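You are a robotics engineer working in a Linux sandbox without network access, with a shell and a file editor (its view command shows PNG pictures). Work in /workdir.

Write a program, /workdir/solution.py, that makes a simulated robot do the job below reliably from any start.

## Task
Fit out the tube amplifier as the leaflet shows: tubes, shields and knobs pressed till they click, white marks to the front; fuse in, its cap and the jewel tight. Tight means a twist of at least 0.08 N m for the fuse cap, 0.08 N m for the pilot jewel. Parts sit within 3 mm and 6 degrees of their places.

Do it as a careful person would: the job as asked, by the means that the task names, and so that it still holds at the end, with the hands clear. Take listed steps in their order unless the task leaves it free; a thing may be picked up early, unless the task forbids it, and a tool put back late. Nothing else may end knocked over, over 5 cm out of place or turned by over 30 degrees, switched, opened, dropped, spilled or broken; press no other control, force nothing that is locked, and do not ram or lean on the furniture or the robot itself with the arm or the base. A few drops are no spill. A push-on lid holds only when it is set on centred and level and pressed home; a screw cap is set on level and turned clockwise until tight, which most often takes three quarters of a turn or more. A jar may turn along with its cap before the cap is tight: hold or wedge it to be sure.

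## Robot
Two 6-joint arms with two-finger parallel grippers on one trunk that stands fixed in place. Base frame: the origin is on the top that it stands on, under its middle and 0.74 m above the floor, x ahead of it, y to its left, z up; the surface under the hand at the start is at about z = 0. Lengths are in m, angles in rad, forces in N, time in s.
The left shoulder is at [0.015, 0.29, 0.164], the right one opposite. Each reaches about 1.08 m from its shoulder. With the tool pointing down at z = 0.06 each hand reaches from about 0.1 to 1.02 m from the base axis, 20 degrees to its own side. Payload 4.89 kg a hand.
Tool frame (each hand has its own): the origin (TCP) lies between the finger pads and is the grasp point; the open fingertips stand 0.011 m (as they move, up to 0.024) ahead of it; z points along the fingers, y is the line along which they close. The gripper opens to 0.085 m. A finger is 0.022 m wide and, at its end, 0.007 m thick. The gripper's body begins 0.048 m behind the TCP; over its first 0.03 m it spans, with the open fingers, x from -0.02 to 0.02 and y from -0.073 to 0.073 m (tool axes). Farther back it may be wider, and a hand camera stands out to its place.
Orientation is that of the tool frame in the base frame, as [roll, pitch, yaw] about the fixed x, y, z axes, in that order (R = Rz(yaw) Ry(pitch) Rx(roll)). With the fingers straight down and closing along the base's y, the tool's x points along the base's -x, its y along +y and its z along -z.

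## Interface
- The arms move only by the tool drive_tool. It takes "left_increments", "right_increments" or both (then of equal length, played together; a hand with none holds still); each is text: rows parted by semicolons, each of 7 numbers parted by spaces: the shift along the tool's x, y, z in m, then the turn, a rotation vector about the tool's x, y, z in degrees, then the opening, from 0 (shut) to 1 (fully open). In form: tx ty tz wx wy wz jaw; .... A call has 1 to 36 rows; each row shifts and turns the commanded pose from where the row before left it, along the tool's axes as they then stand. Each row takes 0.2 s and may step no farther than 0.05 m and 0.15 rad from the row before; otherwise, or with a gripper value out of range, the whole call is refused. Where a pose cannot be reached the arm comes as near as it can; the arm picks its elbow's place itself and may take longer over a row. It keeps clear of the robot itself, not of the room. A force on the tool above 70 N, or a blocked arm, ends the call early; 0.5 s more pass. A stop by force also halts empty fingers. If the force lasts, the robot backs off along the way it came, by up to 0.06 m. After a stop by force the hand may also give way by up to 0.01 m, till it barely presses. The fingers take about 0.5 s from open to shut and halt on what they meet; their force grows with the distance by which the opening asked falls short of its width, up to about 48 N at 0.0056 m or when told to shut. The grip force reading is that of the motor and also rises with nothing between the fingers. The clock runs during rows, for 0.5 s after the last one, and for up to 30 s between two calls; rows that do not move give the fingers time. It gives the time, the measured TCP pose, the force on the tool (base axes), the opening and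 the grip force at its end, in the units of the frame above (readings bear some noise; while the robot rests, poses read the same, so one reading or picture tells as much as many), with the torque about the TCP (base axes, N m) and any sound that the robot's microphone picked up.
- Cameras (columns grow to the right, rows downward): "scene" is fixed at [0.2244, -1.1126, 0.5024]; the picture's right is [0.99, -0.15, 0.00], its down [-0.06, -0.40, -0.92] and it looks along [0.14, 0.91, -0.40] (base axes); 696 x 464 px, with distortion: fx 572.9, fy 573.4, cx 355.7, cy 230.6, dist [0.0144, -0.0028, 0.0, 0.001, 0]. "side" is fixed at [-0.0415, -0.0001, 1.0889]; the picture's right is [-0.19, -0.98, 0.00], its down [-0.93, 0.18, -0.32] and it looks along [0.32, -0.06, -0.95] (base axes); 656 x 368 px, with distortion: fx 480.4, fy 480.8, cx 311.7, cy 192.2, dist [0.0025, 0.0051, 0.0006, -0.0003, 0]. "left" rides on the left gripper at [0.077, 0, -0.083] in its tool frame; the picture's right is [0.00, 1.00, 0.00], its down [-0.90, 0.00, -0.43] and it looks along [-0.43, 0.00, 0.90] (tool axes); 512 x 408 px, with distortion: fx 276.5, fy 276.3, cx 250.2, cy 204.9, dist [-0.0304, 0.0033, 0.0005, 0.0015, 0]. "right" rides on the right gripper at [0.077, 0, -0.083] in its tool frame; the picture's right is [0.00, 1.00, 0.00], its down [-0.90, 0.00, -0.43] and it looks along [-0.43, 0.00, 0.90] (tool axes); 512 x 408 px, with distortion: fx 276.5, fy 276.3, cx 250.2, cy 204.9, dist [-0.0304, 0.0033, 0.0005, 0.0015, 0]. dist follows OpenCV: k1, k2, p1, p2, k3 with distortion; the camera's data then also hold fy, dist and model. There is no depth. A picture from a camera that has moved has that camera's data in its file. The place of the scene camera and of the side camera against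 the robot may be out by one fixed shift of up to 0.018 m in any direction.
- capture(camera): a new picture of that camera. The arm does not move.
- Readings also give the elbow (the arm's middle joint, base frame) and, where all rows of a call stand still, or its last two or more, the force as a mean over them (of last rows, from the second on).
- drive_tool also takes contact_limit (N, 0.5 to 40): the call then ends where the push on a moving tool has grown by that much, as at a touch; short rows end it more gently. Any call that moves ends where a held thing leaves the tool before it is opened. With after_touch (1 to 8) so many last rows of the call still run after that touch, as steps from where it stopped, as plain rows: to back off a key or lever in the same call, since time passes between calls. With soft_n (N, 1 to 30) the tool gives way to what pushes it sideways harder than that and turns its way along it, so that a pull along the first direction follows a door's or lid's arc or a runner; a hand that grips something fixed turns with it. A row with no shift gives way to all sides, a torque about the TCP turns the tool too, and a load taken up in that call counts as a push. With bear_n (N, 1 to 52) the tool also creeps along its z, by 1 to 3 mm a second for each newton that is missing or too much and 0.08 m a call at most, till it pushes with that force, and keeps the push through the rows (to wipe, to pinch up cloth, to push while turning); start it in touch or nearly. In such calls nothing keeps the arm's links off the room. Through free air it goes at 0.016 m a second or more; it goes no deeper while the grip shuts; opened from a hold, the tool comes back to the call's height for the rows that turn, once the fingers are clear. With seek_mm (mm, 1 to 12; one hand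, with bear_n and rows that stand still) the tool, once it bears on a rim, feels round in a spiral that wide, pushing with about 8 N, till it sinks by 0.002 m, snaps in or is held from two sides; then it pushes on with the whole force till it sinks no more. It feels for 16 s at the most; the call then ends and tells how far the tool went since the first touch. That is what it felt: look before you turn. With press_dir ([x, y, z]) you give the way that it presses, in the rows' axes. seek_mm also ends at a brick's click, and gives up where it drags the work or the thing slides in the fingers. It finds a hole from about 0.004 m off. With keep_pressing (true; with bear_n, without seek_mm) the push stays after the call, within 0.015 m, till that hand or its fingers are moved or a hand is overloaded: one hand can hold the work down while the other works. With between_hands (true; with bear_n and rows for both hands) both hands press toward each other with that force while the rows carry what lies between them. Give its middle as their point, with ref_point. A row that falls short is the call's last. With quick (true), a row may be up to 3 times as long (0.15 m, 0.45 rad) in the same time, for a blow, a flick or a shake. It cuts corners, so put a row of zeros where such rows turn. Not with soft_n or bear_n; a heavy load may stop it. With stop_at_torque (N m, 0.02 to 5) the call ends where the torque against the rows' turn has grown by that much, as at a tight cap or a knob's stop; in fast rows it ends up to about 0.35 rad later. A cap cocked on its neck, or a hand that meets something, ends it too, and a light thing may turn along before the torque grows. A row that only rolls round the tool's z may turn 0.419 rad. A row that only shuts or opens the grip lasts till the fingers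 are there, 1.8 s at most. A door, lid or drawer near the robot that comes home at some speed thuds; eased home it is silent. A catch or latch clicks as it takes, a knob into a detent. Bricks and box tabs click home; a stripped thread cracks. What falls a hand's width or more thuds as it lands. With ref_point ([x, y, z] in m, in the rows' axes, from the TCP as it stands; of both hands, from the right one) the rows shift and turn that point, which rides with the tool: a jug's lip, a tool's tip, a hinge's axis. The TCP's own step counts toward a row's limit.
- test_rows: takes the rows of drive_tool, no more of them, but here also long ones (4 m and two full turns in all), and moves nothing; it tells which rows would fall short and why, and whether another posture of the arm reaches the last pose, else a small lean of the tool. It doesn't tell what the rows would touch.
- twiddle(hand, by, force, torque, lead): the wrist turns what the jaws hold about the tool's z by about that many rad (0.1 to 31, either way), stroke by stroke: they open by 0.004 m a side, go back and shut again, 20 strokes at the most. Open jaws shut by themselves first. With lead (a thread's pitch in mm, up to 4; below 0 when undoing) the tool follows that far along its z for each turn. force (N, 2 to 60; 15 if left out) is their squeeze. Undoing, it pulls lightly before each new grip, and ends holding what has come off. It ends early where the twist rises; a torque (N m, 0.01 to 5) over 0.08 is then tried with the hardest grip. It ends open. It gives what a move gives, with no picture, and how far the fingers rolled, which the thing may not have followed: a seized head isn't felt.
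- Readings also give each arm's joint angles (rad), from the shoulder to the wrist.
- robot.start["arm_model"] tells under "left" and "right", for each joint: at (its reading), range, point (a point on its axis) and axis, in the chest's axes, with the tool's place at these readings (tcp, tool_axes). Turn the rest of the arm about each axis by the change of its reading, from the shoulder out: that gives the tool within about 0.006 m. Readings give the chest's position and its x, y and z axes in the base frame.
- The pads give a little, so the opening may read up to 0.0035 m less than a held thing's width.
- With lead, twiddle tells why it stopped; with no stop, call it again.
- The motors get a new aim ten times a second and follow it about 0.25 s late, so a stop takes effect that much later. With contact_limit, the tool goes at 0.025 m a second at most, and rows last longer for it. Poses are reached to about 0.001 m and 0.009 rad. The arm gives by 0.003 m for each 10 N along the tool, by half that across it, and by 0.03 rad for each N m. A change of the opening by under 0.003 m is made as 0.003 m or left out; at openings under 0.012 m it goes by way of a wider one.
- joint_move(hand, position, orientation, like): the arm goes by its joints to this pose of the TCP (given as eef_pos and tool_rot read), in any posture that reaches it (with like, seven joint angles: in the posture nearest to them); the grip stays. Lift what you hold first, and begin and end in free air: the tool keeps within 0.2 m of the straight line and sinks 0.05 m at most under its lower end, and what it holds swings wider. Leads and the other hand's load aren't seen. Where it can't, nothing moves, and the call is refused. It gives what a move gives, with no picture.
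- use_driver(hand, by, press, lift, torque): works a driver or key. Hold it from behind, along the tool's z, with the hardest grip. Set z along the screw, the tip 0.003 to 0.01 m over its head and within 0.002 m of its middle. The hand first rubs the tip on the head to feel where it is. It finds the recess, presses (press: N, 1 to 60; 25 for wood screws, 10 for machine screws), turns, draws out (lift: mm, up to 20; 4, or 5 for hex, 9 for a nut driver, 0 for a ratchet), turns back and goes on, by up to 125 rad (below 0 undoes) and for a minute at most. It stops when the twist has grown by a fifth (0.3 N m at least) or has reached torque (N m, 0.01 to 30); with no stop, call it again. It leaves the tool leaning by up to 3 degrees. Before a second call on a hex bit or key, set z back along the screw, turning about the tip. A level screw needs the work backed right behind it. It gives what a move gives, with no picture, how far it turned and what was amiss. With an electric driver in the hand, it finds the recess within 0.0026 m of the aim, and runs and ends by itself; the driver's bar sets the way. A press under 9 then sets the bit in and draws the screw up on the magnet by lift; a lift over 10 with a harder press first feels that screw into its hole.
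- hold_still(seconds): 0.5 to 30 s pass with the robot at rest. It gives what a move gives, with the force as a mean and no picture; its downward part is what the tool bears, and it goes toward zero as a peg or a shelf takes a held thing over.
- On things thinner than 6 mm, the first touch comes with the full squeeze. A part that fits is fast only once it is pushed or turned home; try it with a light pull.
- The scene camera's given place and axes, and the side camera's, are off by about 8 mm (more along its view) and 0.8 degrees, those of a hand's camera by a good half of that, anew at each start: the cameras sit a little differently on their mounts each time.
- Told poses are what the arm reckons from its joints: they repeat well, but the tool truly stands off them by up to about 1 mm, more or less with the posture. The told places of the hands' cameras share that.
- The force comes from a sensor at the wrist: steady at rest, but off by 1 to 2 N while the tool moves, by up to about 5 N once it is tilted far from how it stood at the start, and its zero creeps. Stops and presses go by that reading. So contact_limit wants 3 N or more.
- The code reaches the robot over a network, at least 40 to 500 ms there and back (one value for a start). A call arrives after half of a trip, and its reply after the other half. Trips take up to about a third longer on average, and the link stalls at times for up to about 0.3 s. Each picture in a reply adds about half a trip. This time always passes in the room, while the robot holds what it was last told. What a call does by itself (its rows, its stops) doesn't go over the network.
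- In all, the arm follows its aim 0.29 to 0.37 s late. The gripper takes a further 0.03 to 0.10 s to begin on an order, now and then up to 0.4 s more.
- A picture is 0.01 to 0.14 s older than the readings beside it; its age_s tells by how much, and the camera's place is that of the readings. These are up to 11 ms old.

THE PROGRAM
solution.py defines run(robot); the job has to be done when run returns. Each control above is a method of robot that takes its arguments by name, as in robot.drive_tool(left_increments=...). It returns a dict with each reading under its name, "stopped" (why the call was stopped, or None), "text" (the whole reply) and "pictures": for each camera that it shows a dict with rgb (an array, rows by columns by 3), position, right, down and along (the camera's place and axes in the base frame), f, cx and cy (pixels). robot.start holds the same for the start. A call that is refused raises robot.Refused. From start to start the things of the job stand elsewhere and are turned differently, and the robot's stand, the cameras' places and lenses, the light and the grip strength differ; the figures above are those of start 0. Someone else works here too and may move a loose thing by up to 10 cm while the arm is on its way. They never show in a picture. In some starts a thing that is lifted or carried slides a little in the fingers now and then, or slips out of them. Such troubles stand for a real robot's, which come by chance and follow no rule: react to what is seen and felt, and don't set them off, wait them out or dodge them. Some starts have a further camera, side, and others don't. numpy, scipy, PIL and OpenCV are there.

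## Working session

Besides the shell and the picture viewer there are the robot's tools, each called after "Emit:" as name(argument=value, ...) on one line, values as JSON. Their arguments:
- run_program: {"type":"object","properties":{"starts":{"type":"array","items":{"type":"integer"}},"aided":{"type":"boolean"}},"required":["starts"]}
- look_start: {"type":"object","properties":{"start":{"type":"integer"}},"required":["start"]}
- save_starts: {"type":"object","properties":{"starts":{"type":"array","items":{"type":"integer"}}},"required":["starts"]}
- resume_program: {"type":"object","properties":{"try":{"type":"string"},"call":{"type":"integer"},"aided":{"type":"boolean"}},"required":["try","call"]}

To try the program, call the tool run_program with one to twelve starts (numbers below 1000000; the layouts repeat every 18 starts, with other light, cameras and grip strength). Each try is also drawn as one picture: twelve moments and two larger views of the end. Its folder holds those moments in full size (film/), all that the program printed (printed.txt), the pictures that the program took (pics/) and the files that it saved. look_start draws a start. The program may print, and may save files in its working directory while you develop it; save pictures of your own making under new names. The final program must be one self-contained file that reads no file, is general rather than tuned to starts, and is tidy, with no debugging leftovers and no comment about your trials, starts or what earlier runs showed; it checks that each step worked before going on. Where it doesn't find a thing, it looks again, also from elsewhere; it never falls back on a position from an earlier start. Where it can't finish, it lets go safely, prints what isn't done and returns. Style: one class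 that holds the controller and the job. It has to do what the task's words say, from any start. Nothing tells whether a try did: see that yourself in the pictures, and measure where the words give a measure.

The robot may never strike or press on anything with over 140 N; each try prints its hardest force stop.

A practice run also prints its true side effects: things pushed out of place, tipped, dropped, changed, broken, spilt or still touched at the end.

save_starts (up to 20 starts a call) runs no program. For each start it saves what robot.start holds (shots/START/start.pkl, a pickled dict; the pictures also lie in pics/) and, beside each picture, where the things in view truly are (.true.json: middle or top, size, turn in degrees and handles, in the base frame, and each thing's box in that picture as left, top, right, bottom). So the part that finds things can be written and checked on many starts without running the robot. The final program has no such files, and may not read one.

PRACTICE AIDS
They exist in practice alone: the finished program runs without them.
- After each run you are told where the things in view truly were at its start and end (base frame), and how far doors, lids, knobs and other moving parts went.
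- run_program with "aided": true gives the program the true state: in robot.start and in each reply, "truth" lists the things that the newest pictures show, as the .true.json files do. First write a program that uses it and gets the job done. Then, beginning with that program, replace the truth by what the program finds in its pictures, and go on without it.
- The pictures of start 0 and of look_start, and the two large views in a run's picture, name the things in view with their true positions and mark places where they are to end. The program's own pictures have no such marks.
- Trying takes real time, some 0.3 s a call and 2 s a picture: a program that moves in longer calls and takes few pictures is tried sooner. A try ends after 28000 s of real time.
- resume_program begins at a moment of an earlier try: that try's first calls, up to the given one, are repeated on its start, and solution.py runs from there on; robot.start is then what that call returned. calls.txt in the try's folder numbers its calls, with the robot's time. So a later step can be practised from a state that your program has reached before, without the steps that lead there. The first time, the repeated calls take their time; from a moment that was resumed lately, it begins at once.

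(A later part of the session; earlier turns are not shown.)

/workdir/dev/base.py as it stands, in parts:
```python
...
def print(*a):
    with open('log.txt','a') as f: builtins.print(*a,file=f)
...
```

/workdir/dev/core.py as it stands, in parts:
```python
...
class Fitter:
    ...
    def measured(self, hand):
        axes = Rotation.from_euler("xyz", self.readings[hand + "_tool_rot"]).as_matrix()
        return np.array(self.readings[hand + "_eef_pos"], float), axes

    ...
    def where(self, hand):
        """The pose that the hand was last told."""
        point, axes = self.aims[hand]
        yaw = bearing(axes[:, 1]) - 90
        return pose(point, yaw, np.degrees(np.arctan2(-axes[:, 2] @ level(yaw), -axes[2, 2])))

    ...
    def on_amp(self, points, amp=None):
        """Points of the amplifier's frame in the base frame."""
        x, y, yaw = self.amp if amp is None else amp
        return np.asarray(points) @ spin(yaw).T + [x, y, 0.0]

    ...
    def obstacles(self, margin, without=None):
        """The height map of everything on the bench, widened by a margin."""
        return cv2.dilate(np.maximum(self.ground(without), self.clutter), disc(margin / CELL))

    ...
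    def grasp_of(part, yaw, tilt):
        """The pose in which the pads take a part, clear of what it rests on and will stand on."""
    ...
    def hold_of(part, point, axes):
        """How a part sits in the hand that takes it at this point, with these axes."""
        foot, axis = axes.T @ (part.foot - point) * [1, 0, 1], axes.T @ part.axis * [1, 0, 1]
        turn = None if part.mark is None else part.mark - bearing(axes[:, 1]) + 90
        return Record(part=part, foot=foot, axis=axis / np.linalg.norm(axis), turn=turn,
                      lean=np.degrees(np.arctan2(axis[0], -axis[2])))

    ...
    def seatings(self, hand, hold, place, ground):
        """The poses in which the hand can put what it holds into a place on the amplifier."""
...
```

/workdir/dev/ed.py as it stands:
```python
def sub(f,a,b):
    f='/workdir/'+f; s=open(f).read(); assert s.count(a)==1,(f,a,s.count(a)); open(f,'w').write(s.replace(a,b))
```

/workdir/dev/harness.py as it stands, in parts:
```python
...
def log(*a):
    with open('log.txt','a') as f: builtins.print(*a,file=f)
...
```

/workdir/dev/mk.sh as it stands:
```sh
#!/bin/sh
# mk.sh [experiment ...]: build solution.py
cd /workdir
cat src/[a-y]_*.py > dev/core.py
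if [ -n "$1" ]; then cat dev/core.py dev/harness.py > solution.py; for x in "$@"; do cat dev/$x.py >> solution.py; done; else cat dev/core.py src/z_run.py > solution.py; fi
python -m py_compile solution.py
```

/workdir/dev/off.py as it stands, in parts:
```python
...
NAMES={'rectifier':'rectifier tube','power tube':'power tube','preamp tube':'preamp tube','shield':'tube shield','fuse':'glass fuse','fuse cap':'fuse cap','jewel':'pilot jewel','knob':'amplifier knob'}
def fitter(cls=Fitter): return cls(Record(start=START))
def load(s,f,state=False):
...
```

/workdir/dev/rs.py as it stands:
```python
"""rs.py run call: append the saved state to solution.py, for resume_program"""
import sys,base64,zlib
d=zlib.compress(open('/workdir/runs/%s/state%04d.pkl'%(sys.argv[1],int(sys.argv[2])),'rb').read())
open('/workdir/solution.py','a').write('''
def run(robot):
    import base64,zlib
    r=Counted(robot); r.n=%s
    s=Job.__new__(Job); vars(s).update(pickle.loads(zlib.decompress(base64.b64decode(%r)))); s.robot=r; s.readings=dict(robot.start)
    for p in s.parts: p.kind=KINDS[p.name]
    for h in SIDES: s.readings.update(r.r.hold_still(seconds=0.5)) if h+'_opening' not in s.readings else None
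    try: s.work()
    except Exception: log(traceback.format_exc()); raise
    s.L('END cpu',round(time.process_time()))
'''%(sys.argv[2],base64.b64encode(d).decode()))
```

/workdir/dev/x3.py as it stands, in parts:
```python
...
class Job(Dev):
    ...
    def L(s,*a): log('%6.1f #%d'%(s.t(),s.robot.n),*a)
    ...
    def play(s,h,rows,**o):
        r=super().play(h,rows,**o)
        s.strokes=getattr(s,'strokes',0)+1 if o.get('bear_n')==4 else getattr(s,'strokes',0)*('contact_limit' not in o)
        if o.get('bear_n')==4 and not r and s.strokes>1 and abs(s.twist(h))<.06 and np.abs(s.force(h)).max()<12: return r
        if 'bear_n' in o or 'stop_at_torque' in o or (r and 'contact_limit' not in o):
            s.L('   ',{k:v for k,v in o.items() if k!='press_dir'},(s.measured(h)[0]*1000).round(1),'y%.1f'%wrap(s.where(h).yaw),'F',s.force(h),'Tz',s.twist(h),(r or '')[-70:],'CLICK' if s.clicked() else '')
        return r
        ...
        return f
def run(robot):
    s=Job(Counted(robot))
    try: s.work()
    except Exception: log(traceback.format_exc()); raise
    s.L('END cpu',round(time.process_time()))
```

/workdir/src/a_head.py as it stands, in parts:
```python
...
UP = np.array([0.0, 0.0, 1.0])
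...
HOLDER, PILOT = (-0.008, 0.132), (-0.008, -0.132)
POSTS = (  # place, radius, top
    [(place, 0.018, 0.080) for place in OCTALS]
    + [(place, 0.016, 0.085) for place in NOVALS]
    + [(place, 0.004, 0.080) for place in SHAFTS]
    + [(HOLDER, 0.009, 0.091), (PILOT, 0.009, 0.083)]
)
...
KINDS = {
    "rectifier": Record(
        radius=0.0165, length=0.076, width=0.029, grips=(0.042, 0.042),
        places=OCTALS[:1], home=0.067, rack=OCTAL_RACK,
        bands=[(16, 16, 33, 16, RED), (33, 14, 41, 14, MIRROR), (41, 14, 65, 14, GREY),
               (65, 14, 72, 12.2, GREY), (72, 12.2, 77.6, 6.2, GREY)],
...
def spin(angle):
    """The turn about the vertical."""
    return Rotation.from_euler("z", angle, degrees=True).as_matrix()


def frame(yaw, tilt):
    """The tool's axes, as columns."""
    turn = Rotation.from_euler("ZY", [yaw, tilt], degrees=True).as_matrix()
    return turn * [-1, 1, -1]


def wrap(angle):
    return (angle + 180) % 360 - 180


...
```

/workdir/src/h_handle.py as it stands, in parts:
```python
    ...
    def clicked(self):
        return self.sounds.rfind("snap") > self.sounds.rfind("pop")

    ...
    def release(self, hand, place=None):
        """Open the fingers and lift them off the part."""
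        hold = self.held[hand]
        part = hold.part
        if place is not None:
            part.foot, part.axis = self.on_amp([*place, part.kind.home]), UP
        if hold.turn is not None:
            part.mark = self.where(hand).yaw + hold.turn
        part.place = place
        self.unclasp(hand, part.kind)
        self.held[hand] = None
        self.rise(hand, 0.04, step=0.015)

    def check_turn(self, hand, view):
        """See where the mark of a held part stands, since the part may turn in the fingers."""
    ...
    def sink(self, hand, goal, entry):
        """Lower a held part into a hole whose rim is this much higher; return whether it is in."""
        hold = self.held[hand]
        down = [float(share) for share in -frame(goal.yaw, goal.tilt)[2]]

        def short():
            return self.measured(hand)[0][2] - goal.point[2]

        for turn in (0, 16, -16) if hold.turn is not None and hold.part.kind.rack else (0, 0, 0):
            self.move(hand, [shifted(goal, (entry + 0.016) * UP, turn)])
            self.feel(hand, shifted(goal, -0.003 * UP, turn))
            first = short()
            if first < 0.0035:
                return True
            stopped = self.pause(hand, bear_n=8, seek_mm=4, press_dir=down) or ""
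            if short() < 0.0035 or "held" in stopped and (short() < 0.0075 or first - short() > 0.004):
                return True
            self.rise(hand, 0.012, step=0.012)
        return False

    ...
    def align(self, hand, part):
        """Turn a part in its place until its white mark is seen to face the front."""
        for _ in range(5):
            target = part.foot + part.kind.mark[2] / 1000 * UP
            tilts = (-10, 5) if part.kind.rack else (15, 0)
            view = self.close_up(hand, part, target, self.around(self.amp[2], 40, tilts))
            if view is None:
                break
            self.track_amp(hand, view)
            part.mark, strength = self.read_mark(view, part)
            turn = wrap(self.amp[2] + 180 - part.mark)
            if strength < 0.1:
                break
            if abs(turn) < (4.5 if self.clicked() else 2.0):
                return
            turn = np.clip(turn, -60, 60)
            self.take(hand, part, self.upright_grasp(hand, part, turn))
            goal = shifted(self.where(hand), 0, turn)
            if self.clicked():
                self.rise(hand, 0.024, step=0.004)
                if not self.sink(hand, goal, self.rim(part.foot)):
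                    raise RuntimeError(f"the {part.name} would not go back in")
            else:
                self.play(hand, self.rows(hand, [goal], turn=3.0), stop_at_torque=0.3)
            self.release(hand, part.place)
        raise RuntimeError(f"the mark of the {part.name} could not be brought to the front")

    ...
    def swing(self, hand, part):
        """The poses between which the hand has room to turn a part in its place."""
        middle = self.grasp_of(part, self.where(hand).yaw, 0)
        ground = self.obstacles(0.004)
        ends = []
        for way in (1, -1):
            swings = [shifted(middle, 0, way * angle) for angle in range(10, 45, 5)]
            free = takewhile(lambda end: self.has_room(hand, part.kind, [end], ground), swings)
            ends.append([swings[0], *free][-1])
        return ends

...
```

```bash
cd /workdir; grep -v "^       " runs/027_start7/log.txt | sed -n '8,200p' | cut -c1-150 | sed "s/'stop_at_torque'/sat/; s/ e grew.*/ STOP/; s/or is held from.*/HELD/"
```

```text
  76.8 #45     {'bear_n': 8, 'seek_mm': 4} [303.7 131.  119.8] y0.1 F [0.3 0.2 1. ] Tz 0.0  HELD
  79.9 #47 DONE fuse
 120.6 #70 survey right amp [0.3093 0.0008 0.0326]
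 120.6 #70 FIT fuse cap foot[ 367. -299.   12.] ax[0. 0. 1.] mark None sc 0.78 (-0.008, 0.132)
 133.4 #76    end v18 0.12 cos 0.92
 133.4 #76    end v19 0.13 cos 0.92
 133.4 #76  examined fuse cap foot[ 366.2 -299.    12. ] ax[0. 0. 1.] mark None sc 0.64 | truth d[-0.8  1.  -0.5] mark -180 T0
 133.4 #78  plan fuse cap (-0.008, 0.132) [ 366.2 -299.    44.3] y0 t0 home cpu 0.2 calls 2
 140.1 #81    seen fuse cap foot[ 367.4 -299.    12. ] ax[0. 0. 1.] mark None sc 0.67 | truth d[ 0.4  1.  -0.5] mark -180 T0
 152.4 #88  picked True open 0.0209 foot [ 0.4 -0.  32.3]
 152.4 #89  insert [301.6 132.7 119.3] y0 t-0
 163.4 #94    feel True [-0.1  1.   7.9] F [-0.8 -0.1  0.9]
 180.9 #95     {'bear_n': 8, 'seek_mm': 4} [302.3 132.7 120.7] y-1.0 F [-4.4 -2.8 10.3] Tz -0.02  
 183.2 #96     {'bear_n': 4, sat: 0.2} [302.1 132.3 120.6] y-39.7 F [-4.  -1.2  5.4] Tz 0.01  
 315.2 #150     {'bear_n': 4, sat: 0.2} [301.6 132.4 117.3] y-41.0 F [0.7 5.1 1.5] Tz 0.09  
 333.1 #161    tighten True strokes 14 zero -0.01 Tz 0.36 turn 24.0
 336.2 #163 DONE fuse cap
 336.2 #163 FIT jewel foot[ 328.3 -347.9   12. ] ax[0. 0. 1.] mark None sc 0.69 (-0.008, -0.132)
 349.2 #170  examined jewel foot[ 328.7 -346.7   12. ] ax[0. 0. 1.] mark None sc 0.76 | truth d[-0.3  1.3  0. ] mark 159 T0
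 349.2 #172  plan jewel (-0.008, -0.132) [ 328.7 -346.7   40.3] y-15 t0 home cpu 0.3 calls 2
 356.6 #175    seen jewel foot[ 329.5 -347.1   12. ] ax[0. 0. 1.] mark None sc 0.82 | truth d[0.5 0.9 0. ] mark 159 T0
 369.1 #182  picked True open 0.0216 foot [ 0.3 -0.  26.3]
 369.1 #183  insert [ 301.7 -131.3   97.3] y0 t0
 378.8 #188    feel True [ 0.3 -0.1  3.9] F [0.  0.6 1.1]
 380.2 #189     {'bear_n': 4, sat: 0.2} [ 302.5 -131.6   98.2] y-14.7 F [-0.5 -0.4  2.8] Tz 0.01  
 671.4 #361     {'bear_n': 4, sat: 0.2} [ 302.4 -131.6   97.4] y-14.0 F [-0.5  0.3  0.4] Tz -0.1 STOP
 677.5 #365    tighten True strokes 44 zero -0.03 Tz 0.56 turn 3.0
 680.5 #367 DONE jewel
 680.5 #367 FIT knob foot[ 186.5 -300.    12. ] ax[0. 0. 1.] mark None sc 0.72 (-0.06, 0.093)
 685.4 #371    mark v26 exam 160.1/0.40 | truth d[ 0.1  1.2 -0.5] mark 160 T0
 685.4 #371  examined knob foot[ 186.5 -300.    12. ] ax[0. 0. 1.] mark 160.1 sc 0.72 | truth d[-1.5 -0.  -0.5] mark 160 T0
 685.4 #378  plan knob (-0.06, 0.093) [ 189.1 -297.8   43.3] y40 t15 upright cpu 0.5 calls 7
 693.6 #381    seen knob foot[ 187.7 -298.8   12. ] ax[0. 0. 1.] mark 160.1 sc 0.85 | truth d[-0.3  1.2 -0.5] mark 160 T0
 693.6 #381    mark v27 pick 159.4/0.45 | truth d[-0.3  1.2 -0.5] mark 160 T0
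 706.1 #388  picked True open 0.0205 foot [-4.3 -0.  31.1]
 706.1 #389  set down [ 424.  -313.5   43.1] y-120 t15
 718.9 #393    feel True [0.6 1.3 6.4] F [-1.1 -0.4  0.9]
 730.0 #399    mark v28 exam -1.0/0.47 | truth d[ 1.2  1.4 -0.5] mark 1 T0
 730.0 #399  examined knob foot[ 426. -310.   12.] ax[-0. -0.  1.] mark -1.0 sc 0.00 | truth d[ 0.  -1.  -0.5] mark 1 T0
 730.0 #401  plan knob (-0.06, 0.093) [ 426.  -310.    41.3] y29 t0 home cpu 0.2 calls 2
 733.8 #404    seen knob foot[ 426.4 -307.6   12. ] ax[-0. -0.  1.] mark -1.0 sc 0.75 | truth d[ 0.4  1.4 -0.5] mark 1 T0
 733.8 #404    mark v29 pick -1.9/0.41 | truth d[ 0.4  1.4 -0.5] mark 1 T0
 746.9 #411  picked True open 0.0205 foot [-0.3  0.  29.5]
 746.9 #412  insert [250.   93.7  99. ] y-149 t0
 755.4 #415    mark v30 insert -171.5/0.46 
 759.7 #417    feel True [-1.5 -0.6 13.5] F [-0.7  0.   1. ]
 764.6 #418     {'bear_n': 8, 'seek_mm': 4} [250.2  93.4  99.6] y-157.0 F [-0.6 -0.2  1. ] Tz -0.01  HELD
 776.4 #424    mark v31 align 175.7/0.49 | truth d[-0.1  0.9 -1. ] mark 176 T0
 789.2 #432     {sat: 0.3} [249.9  93.   98.9] y2.3 F [0.  0.3 0.3] Tz -0.01  
 796.3 #438    mark v32 align -179.1/0.46 | truth d[ 0.1  0.7 -1. ] mark -180 T0
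 803.4 #443    feel True [-0.2  0.4  3.6] F [-0.3  0.4  1.1]
 805.5 #444     {'bear_n': 15} [250.2  95.  113. ] y0.1 F [-2.1 -0.9 16.9] Tz 0.01  
 807.5 #445     {'bear_n': 25} [250.2  95.1 112.9] y0.1 F [-3.9 -2.9 24.4] Tz 0.0  
 809.5 #446     {'bear_n': 33} [250.   94.9 111.8] y0.1 F [-5.1 -5.3 34.2] Tz 0.0  CLICK
 815.0 #451    mark v33 align 179.4/0.51 | truth d[0.1 0.8 0. ] mark -180 T0
 815.0 #451 DONE knob
 815.0 #451 FIT knob foot[ 223.  -224.3   12. ] ax[0. 0. 1.] mark None sc 0.72 (-0.06, 0.031)
 819.2 #454    mark v34 exam -145.1/0.48 | truth d[ 0.4  0.7 -0.5] mark -145 T0
 819.2 #454  examined knob foot[ 223.  -224.3   12. ] ax[0. 0. 1.] mark -145.1 sc 0.72 | truth d[-2.   0.7 -0.5] mark -145 T0
 819.2 #456  plan knob (-0.06, 0.031) [ 223.  -224.3   41.3] y35 t0 home cpu 0.2 calls 2
 824.4 #459    seen knob foot[ 224.2 -224.3   12. ] ax[0. 0. 1.] mark -145.1 sc 0.81 | truth d[-0.8  0.7 -0.5] mark -145 T0
 824.4 #459    mark v35 pick -144.2/0.50 | truth d[-0.8  0.7 -0.5] mark -145 T0
 836.9 #466  picked True open 0.0209 foot [-1.3  0.  31.7]
 836.9 #467  insert [249.1  31.8 101.2] y-1 t0
 841.6 #470    mark v36 insert 176.4/0.49 
 846.6 #472    feel True [-0.5 -0.4  3.9] F [-0.4  0.1  1. ]
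 854.0 #478    mark v37 align -178.6/0.47 | truth d[ 0.   1.1 -1. ] mark -177 T0
 861.1 #483    feel True [ 0.1 -0.1  3.7] F [-0.9 -0.3  1.3]
 863.1 #484     {'bear_n': 15} [250.6  32.2 113.2] y0.1 F [-1.6 -0.4 13. ] Tz 0.01  
 865.2 #485     {'bear_n': 25} [250.7  32.3 113.1] y0.1 F [-4.  -3.1 24.6] Tz 0.01  
 867.2 #486     {'bear_n': 33} [250.7  32.5 112.8] y0.1 F [-3.4 -5.6 34.4] Tz 0.01  
 869.3 #487     {'bear_n': 41} [250.5  32.1 111.7] y0.1 F [-7. -9. 41.] Tz 0.0  CLICK
 875.0 #492    mark v38 align -177.6/0.47 | truth d[ 0.1  1.1 -0. ] mark -177 T0
 875.0 #492 DONE knob
 875.0 #492 FIT knob foot[ 247.6 -299.2   12. ] ax[0. 0. 1.] mark None sc 0.73 (-0.06, -0.031)
 880.0 #495    mark v39 exam -106.6/0.40 | truth d[-0.2  0.8 -0.5] mark -110 T0
 880.0 #495  examined knob foot[ 247.6 -299.2   12. ] ax[0. 0. 1.] mark -106.6 sc 0.73 | truth d[-1.4  0.8 -0.5] mark -110 T0
 880.0 #519  plan knob (-0.06, -0.031) [ 248.6 -295.9   43.3] y73 t15 upright cpu 1.0 calls 24
 892.8 #522    seen knob foot[ 248.8 -298.4   12. ] ax[0. 0. 1.] mark -106.6 sc 0.87 | truth d[-0.2  1.6 -0.5] mark -110 T0
 892.8 #522    mark v40 pick -109.2/0.49 | truth d[-0.2  1.6 -0.5] mark -110 T0
 905.2 #529  picked True open 0.0209 foot [-5.5 -0.  33.2]
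 905.2 #530  set down [ 424.3 -312.9   45.5] y-120 t15
 918.8 #534    feel True [ 0.2 -0.5  6.2] F [-0.9 -0.3  0.9]
 929.9 #540    mark v41 exam 52.9/0.44 | truth d[-0.4  1.2 -0.5] mark 56 T0
 929.9 #540  examined knob foot[ 426. -310.   12.] ax[-0. -0.  1.] mark 52.9 sc 0.00 | truth d[-2.  -0.  -0.5] mark 56 T0
 929.9 #542  plan knob (-0.06, -0.031) [ 426.  -310.    41.3] y-37 t0 home cpu 0.3 calls 2
 935.0 #545    seen knob foot[ 428.  -309.2   12. ] ax[-0. -0.  1.] mark 52.9 sc 0.84 | truth d[ 0.   0.8 -0.5] mark 56 T0
 935.0 #545    mark v42 pick 53.2/0.44 | truth d[ 0.   0.8 -0.5] mark 56 T0
 948.5 #552  picked True open 0.0202 foot [ 0. -0. 30.]
 948.5 #553  insert [250.2 -29.8  99.5] y90 t-0
 955.7 #556    mark v43 insert 136.6/0.07 
 960.1 #558    feel True [ 0.4 -0.6 12.4] F [ 1.1 -0.3 -0.6]
 963.0 #559     {'bear_n': 8, 'seek_mm': 4} [250.1 -30.2 100.3] y89.5 F [-0.9 -0.8  1.1] Tz 0.01  HELD
 971.9 #565    mark v44 align -179.7/0.48 | truth d[ 0.3  0.3 -1. ] mark -178 T0
 978.7 #570    feel True [ 0.3 -0.2  3.6] F [-0.1 -0.2  1.5]
 980.8 #571     {'bear_n': 15} [250.8 -29.8 113.1] y0.2 F [-3.3 -3.4 16.8] Tz 0.0  
 982.9 #572     {'bear_n': 25} [251.  -29.7 112.9] y0.2 F [-3.8 -4.7 24.5] Tz 0.01  
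 984.9 #573     {'bear_n': 33} [250.8 -30.1 111.7] y0.3 F [-6.2 -6.9 32.9] Tz 0.02  CLICK
 991.9 #579    mark v45 align -177.8/0.45 | truth d[ 0.5  0.2 -0. ] mark -178 T0
 991.9 #579 DONE knob
 991.9 #579 FIT knob foot[ 309.1 -298.9   12. ] ax[0. 0. 1.] mark None sc 0.77 (-0.06, -0.093)
 996.5 #582    mark v46 exam 129.4/0.47 | truth d[-0.1  1.1 -0.5] mark 130 T0
 996.5 #582  examined knob foot[ 309.1 -298.9   12. ] ax[0. 0. 1.] mark 129.4 sc 0.77 | truth d[-0.9  1.1 -0.5] mark 130 T0
 996.5 #584  plan knob (-0.06, -0.093) [ 309.1 -298.9   41.3] y-51 t0 home cpu 0.2 calls 2
1001.7 #587    seen knob foot[ 310.3 -298.9   12. ] ax[0. 0. 1.] mark 129.4 sc 0.84 | truth d[ 0.3  1.1 -0.5] mark 130 T0
1001.7 #587    mark v47 pick 130.2/0.53 | truth d[ 0.3  1.1 -0.5] mark 130 T0
1014.1 #594  picked True open 0.0209 foot [ 0.7 -0.  29.7]
1014.1 #595  insert [251.1 -91.8  99.2] y-1 t-0
1019.3 #598    mark v48 insert 176.2/0.51 
1023.6 #600    feel True [ 0.5 -0.3 12.4] F [-0.5 -0.1  0.2]
1027.0 #601     {'bear_n': 8, 'seek_mm': 4} [250.7 -92.   99.9] y2.7 F [-0.7 -0.1  1.7] Tz 0.01  HELD
1034.3 #607    mark v49 align -178.5/0.48 | truth d[-0.5  0.3 -1. ] mark -177 T0
1041.4 #612    feel True [-0.1  0.7  3.7] F [-0.4 -0.7  2. ]
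1043.5 #613     {'bear_n': 15} [250.4 -90.9 113.1] y0.0 F [-3.1 -2.9 14.5] Tz 0.02  
1045.5 #614     {'bear_n': 25} [249.9 -91.  111.8] y0.0 F [-5.2 -4.5 25.1] Tz 0.03  CLICK
1051.2 #619    mark v50 align -177.6/0.45 | truth d[-0.4  0.4  0. ] mark -177 T0
1051.2 #619 DONE knob
1063.3 #625 END cpu 19
```

```bash
cd /workdir; grep -v "^       " runs/027_start21/log.txt | sed -n '8,75p' | cut -c1-150 | sed "s/'stop_at_torque'/sat/; s/ e grew.*/ STOP/; s/or is held from.*/HELD/"
```

```text
  70.5 #46 DONE fuse
 110.1 #69 survey right amp [0.31   0.0002 0.1845]
 110.1 #69 FIT fuse cap foot[ 347.3 -370.5    0. ] ax[0. 0. 1.] mark None sc 0.73 (-0.008, 0.132)
 142.4 #81    end v20 -0.41 cos 0.61
 142.4 #81    end v21 -0.12 cos -0.71
 142.4 #81  examined fuse cap foot[ 349.  -356.    10.5] ax[-0.03 -1.   -0.  ] mark None sc 0.76 | truth d[0.5 3.5 0.5] mark 86 T89
 142.4 #83  plan fuse cap (-0.008, 0.132) [ 348.1 -380.6   29. ] y88 t-30 upright cpu 0.4 calls 2
 146.0 #86    seen fuse cap foot[ 347.8 -358.4   10.5] ax[-0.03 -1.   -0.  ] mark None sc 0.84 | truth d[-0.7  1.1  0.5] mark 86 T89
 159.0 #93  picked True open 0.0208 foot [-11.6  -0.   28.3]
 159.0 #94  set down [ 416.6 -397.8   24.2] y120 t60
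 167.8 #97    feel True [0.1 0.4 5. ] F [ 1.8 -3.3  0.8]
 185.2 #106    end v23 0.12 cos 0.91
 185.2 #106    end v24 0.08 cos 0.98
 185.2 #106  examined fuse cap foot[ 426.  -413.2    0. ] ax[0. 0. 1.] mark None sc 0.76 | truth d[ 0.  -0.2 -0.5] mark 85 T0
 185.2 #108  plan fuse cap (-0.008, 0.132) [ 426.  -413.2   32.3] y0 t0 home cpu 0.2 calls 2
 192.8 #111    seen fuse cap foot[ 426.  -413.6    0. ] ax[0. 0. 1.] mark None sc 0.79 | truth d[ 0.  -0.6 -0.5] mark 85 T0
 205.8 #118  picked True open 0.0205 foot [ 0.8  0.  32.6]
 205.8 #119  insert [302.2 132.1 119.6] y0 t-0
 218.3 #124    feel True [ 1.4 -0.3  6. ] F [ 0.2 -0.1  2.2]
 220.6 #125     {'bear_n': 4, sat: 0.2} [304.7 132.  122.6] y-40.0 F [ 0.  -0.6  5.4] Tz 0.02  
 352.3 #179     {'bear_n': 4, sat: 0.2} [304.3 131.3 118.8] y-39.7 F [  1.6 -12.    4.9] Tz 0.04  
 383.2 #192     {'bear_n': 4, sat: 0.2} [303.5 132.3 117.6] y-8.0 F [0.5 0.8 0.7] Tz -0.14 STOP
 390.0 #196    tighten True strokes 17 zero 0.0 Tz 0.54 turn 3.0
 393.1 #198 DONE fuse cap
 393.1 #198 FIT jewel foot[ 443.4 -295.    12. ] ax[0. 0. 1.] mark None sc 0.76 (-0.008, -0.132)
 402.1 #203  examined jewel foot[ 444.9 -294.2   12. ] ax[0. 0. 1.] mark None sc 0.81 | truth d[0.9 0.8 0. ] mark -50 T0
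 402.1 #205  plan jewel (-0.008, -0.132) [ 441.5 -294.2   40.8] y0 t-15 upright cpu 0.4 calls 2
 406.5 #208    seen jewel foot[ 444.1 -294.6   12. ] ax[0. 0. 1.] mark None sc 0.81 | truth d[0.1 0.4 0. ] mark -50 T0
 419.1 #215  picked True open 0.0211 foot [ 4.8 -0.  28.3]
 419.1 #216  set down [ 423.4 -310.    40.6] y0 t-15
 425.1 #219    feel True [0.6 0.  6.2] F [ 0.1 -0.2  1.6]
 439.5 #228  examined jewel foot[ 426.4 -308.8   12. ] ax[0. 0. 1.] mark None sc 0.71 | truth d[-0.6  1.2  0. ] mark -52 T0
 439.5 #230  plan jewel (-0.008, -0.132) [ 426.4 -308.8   40.3] y0 t0 upright cpu 0.5 calls 2
 447.1 #233    seen jewel foot[ 427.6 -310.    12. ] ax[0. 0. 1.] mark None sc 0.80 | truth d[ 0.6 -0.   0. ] mark -52 T0
 460.7 #240  picked True open 0.0211 foot [ 0.4  0.  28.5]
 460.7 #241  set down [ 426.3 -310.    40.5] y0 t-0
 467.2 #244    feel True [0.1 0.2 6. ] F [0.3 0.2 1.1]
 482.0 #253  examined jewel foot[ 425.2 -309.2   12. ] ax[0. 0. 1.] mark None sc 0.72 | truth d[0.2 0.8 0. ] mark -52 T0
 482.0 #255  plan jewel (-0.008, -0.132) [ 425.2 -309.2   40.3] y0 t0 upright cpu 0.6 calls 2
 489.7 #258    seen jewel foot[ 426.4 -309.6   12. ] ax[0. 0. 1.] mark None sc 0.78 | truth d[1.4 0.4 0. ] mark -52 T0
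 502.9 #265  picked True open 0.0211 foot [ 0.4  0.  28.7]
 502.9 #266  set down [ 426.5 -310.    40.7] y0 t0
 509.3 #269    feel True [0.7 0.2 6.3] F [ 0.2 -0.4  1.9]
 523.7 #278  examined jewel foot[ 425.2 -308.8   12. ] ax[0. 0. 1.] mark None sc 0.69 | truth d[-0.8  1.2  0. ] mark -52 T0
 523.7 #280  plan jewel (-0.008, -0.132) [ 425.2 -308.8   40.3] y0 t0 upright cpu 0.6 calls 2
 531.5 #283    seen jewel foot[ 426.4 -308.8   12. ] ax[0. 0. 1.] mark None sc 0.79 | truth d[0.4 1.2 0. ] mark -52 T0
 544.5 #290  picked True open 0.0208 foot [-0.1 -0.  28.2]
 544.5 #291  set down [ 425.9 -310.    40.2] y0 t0
 550.9 #294    feel True [-0.3  0.3  6. ] F [0.6 0.1 1.9]
 565.1 #303  examined jewel foot[ 425.2 -308.8   12. ] ax[0. 0. 1.] mark None sc 0.69 | truth d[0.2 1.2 0. ] mark -53 T0
 565.1 #305  plan jewel (-0.008, -0.132) [ 425.2 -308.8   40.3] y0 t0 upright cpu 0.7 calls 2
 573.0 #308    seen jewel foot[ 426.  -309.2   12. ] ax[0. 0. 1.] mark None sc 0.79 | truth d[1.  0.8 0. ] mark -53 T0
 586.0 #315  picked True open 0.0208 foot [ 0.8 -0.  28.7]
 586.0 #316  set down [ 426.7 -310.    40.7] y0 t-0
 592.5 #319    feel True [0.3 0.1 5.9] F [1.7 0.6 1.3]
 595.6 #321 TROUBLE RuntimeError('the jewel could not be stood up') ['Traceback (most recent call last):', '    try: r=super().fit(h,p,place)', '  Fil
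 612.7 #332 survey right amp [0.3105 0.0004 0.1443]
 612.7 #332 FIT jewel foot[ 425.8 -309.2   12. ] ax[0. 0. 1.] mark None sc 0.74 (-0.008, -0.132)
 628.6 #338  examined jewel foot[ 425.  -309.2   12. ] ax[0. 0. 1.] mark None sc 0.71 | truth d[-0.   0.8  0. ] mark -53 T0
 628.6 #340  plan jewel (-0.008, -0.132) [ 425.  -309.2   40.3] y0 t0 upright cpu 0.6 calls 2
 636.4 #343    seen jewel foot[ 426.2 -309.2   12. ] ax[0. 0. 1.] mark None sc 0.79 | truth d[1.2 0.8 0. ] mark -53 T0
 649.4 #350  picked True open 0.0208 foot [ 1.  -0.  28.7]
 649.4 #351  set down [ 426.9 -310.    40.7] y0 t-0
 655.9 #354    feel True [ 1. -0.  6.] F [ 1.1 -0.2  1. ]
 670.2 #363  examined jewel foot[ 426.  -308.8   12. ] ax[0. 0. 1.] mark None sc 0.72 | truth d[0.  1.2 0. ] mark -53 T0
 670.2 #365  plan jewel (-0.008, -0.132) [ 426.  -308.8   40.3] y0 t0 upright cpu 0.6 calls 2
 678.0 #368    seen jewel foot[ 427.2 -309.2   12. ] ax[0. 0. 1.] mark None sc 0.79 | truth d[1.2 0.8 0. ] mark -53 T0
 691.1 #375  picked True open 0.0208 foot [ 0.7 -0.  28.4]
```

```bash
cd /workdir/dev; cat > t10.py <<'E'
from crops import *
s=fitter(); vars(s).update(pickle.load(open('../runs/027_start21/state0198.pkl','rb')))
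j=[p for p in s.parts if p.name=='jewel'][0]; g=s.grasp_of(j,0,0); hold=s.hold_of(j,g.point,frame(0,0))
for r in (.009,.005):
    POSTS[-1]=(PILOT,r,.083); n=[]
    for dx in np.arange(0,.002,.0004):
        s.amp=s.amp+[.0004,.0003,0]; n.append(len(list(s.seatings('right',hold,PILOT,s.obstacles(.004)))))
    print(r,n)
E
python t10.py
python - <<'E'
from ed import sub
sub('src/a_head.py','(PILOT, 0.009, 0.083)','(PILOT, 0.005, 0.083)')
sub('src/h_handle.py','''        if hold.turn is not None:
            self.check_turn(hand, view)''','''        if hold.turn is not None and kind.rack:
            self.check_turn(hand, view)''')
sub('src/h_handle.py','(4.5 if self.clicked() else 2.0)','(4.5 if self.clicked() else 1.6)')
sub('src/h_handle.py','''        down = [float(share) for share in -frame(goal.yaw, goal.tilt)[2]]
''','''        down = [float(share) for share in -frame(goal.yaw, goal.tilt)[2]]
        near = min(0.0035, 0.6 * entry)
''')
sub('src/h_handle.py','if first < 0.0035:','if first < near:')
sub('src/h_handle.py','if short() < 0.0035 or "held"','if short() < near or "held"')
sub('src/h_handle.py','''        hold = self.held[hand]
        part, kind = hold.part, hold.part.kind
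        point, axes = self.measured(hand)
        part.foot, part.axis = np.array([*(point + axes @ hold.foot)[:2], kind.home]), UP
        part.place = place
''','''        part = self.held[hand].part
        kind = part.kind
        part.foot, part.axis, part.place = self.on_amp([*place, kind.home]), UP, place
''')
sub('src/h_handle.py','''        middle = self.grasp_of(part, self.where(hand).yaw, 0)
        ground = self.obstacles(0.004)''','''        middle = self.grasp_of(part, self.where(hand).yaw, 0)
        ground = self.obstacles(0.002)''')
sub('dev/x3.py','''    s.L('END cpu',round(time.process_time()))''','''    s.L('END cpu',round(time.process_time())); verdict(s)''')
sub('dev/x3.py','''def run(robot):''','''def verdict(s):
    T={}
    for cam in ('side','scene'):
        try: T.update({(t['name'],*t['centre']):t for t in s.robot.capture(camera=cam).get('truth') or []})
        except Exception: pass
    ch=[t for t in T.values() if 'chassis' in t['name']]
    if not ch: return
    a=np.array(ch[0]['centre'])*[1,1,0]; out=[]; Z={'rectifier':.105,'power tube':.113,'preamp tube':.096,'shield':.102,'fuse':.09,'fuse cap':.098,'jewel':.08,'knob':.079}
    for n,k in KINDS.items():
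        for pl in k.places:
            ts=[t for t in T.values() if t['name']==NAMES[n]]; goal=a+spin(ch[0]['yaw']+90)@[*pl,Z[n]]
            t=min(ts,key=lambda t:np.linalg.norm(goal-t['centre']),default=None)
            if t is None or np.linalg.norm(goal-t['centre'])>.02: out.append('' if n in('preamp tube','fuse') and t is None else n[:4]+':?'); continue
            d=(t['centre']-goal)*1000; e=wrap(t['yaw']-ch[0]['yaw']) if k.mark else 0
            if np.abs(d).max()>1.6 or abs(d[2])>.6 or abs(e)>2.5 or t['tilt']>1: out.append('%s:%s/%d/T%d'%(n[:4],d.round(0),e,t['tilt']))
    s.L('VERDICT amp',ch[0]['centre'],ch[0]['yaw'],' '.join(filter(None,out)))
def run(robot):''')
sub('dev/rs.py',"round(time.process_time()))\n","round(time.process_time())); verdict(s)\n")
E
cat > sm.sh <<'E'
#!/bin/sh
# sm.sh NNN: the notable lines of a run's logs
for d in /workdir/runs/$1*; do echo "== $d"; grep -E "TROUBLE|!!|NOT FAST|tighten False|set down|END|VERDICT|Error|STOP|extra views [2-9]" $d/log.txt | cut -c1-${2:-130} | head -${3:-14}; done
E
cat > lg.sh <<'E'
#!/bin/sh
# lg.sh RUN fromcall tocall
awk -v a=$2 -v b=$3 '{ if ($2 ~ /^#/) n=substr($2,2)+0; if (n>=a && n<=b) print }' /workdir/runs/$1/log.txt | sed "s/'stop_at_torque'/sat/; s/ e grew.*/ STOP/; s/or is held from.*/HELD/; s/  */ /g" | cut -c1-${4:-160}
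E
sh mk.sh x3
```

```text
0.009 [4, 3, 3, 0, 2]
0.005 [4, 4, 4, 3, 2]
```

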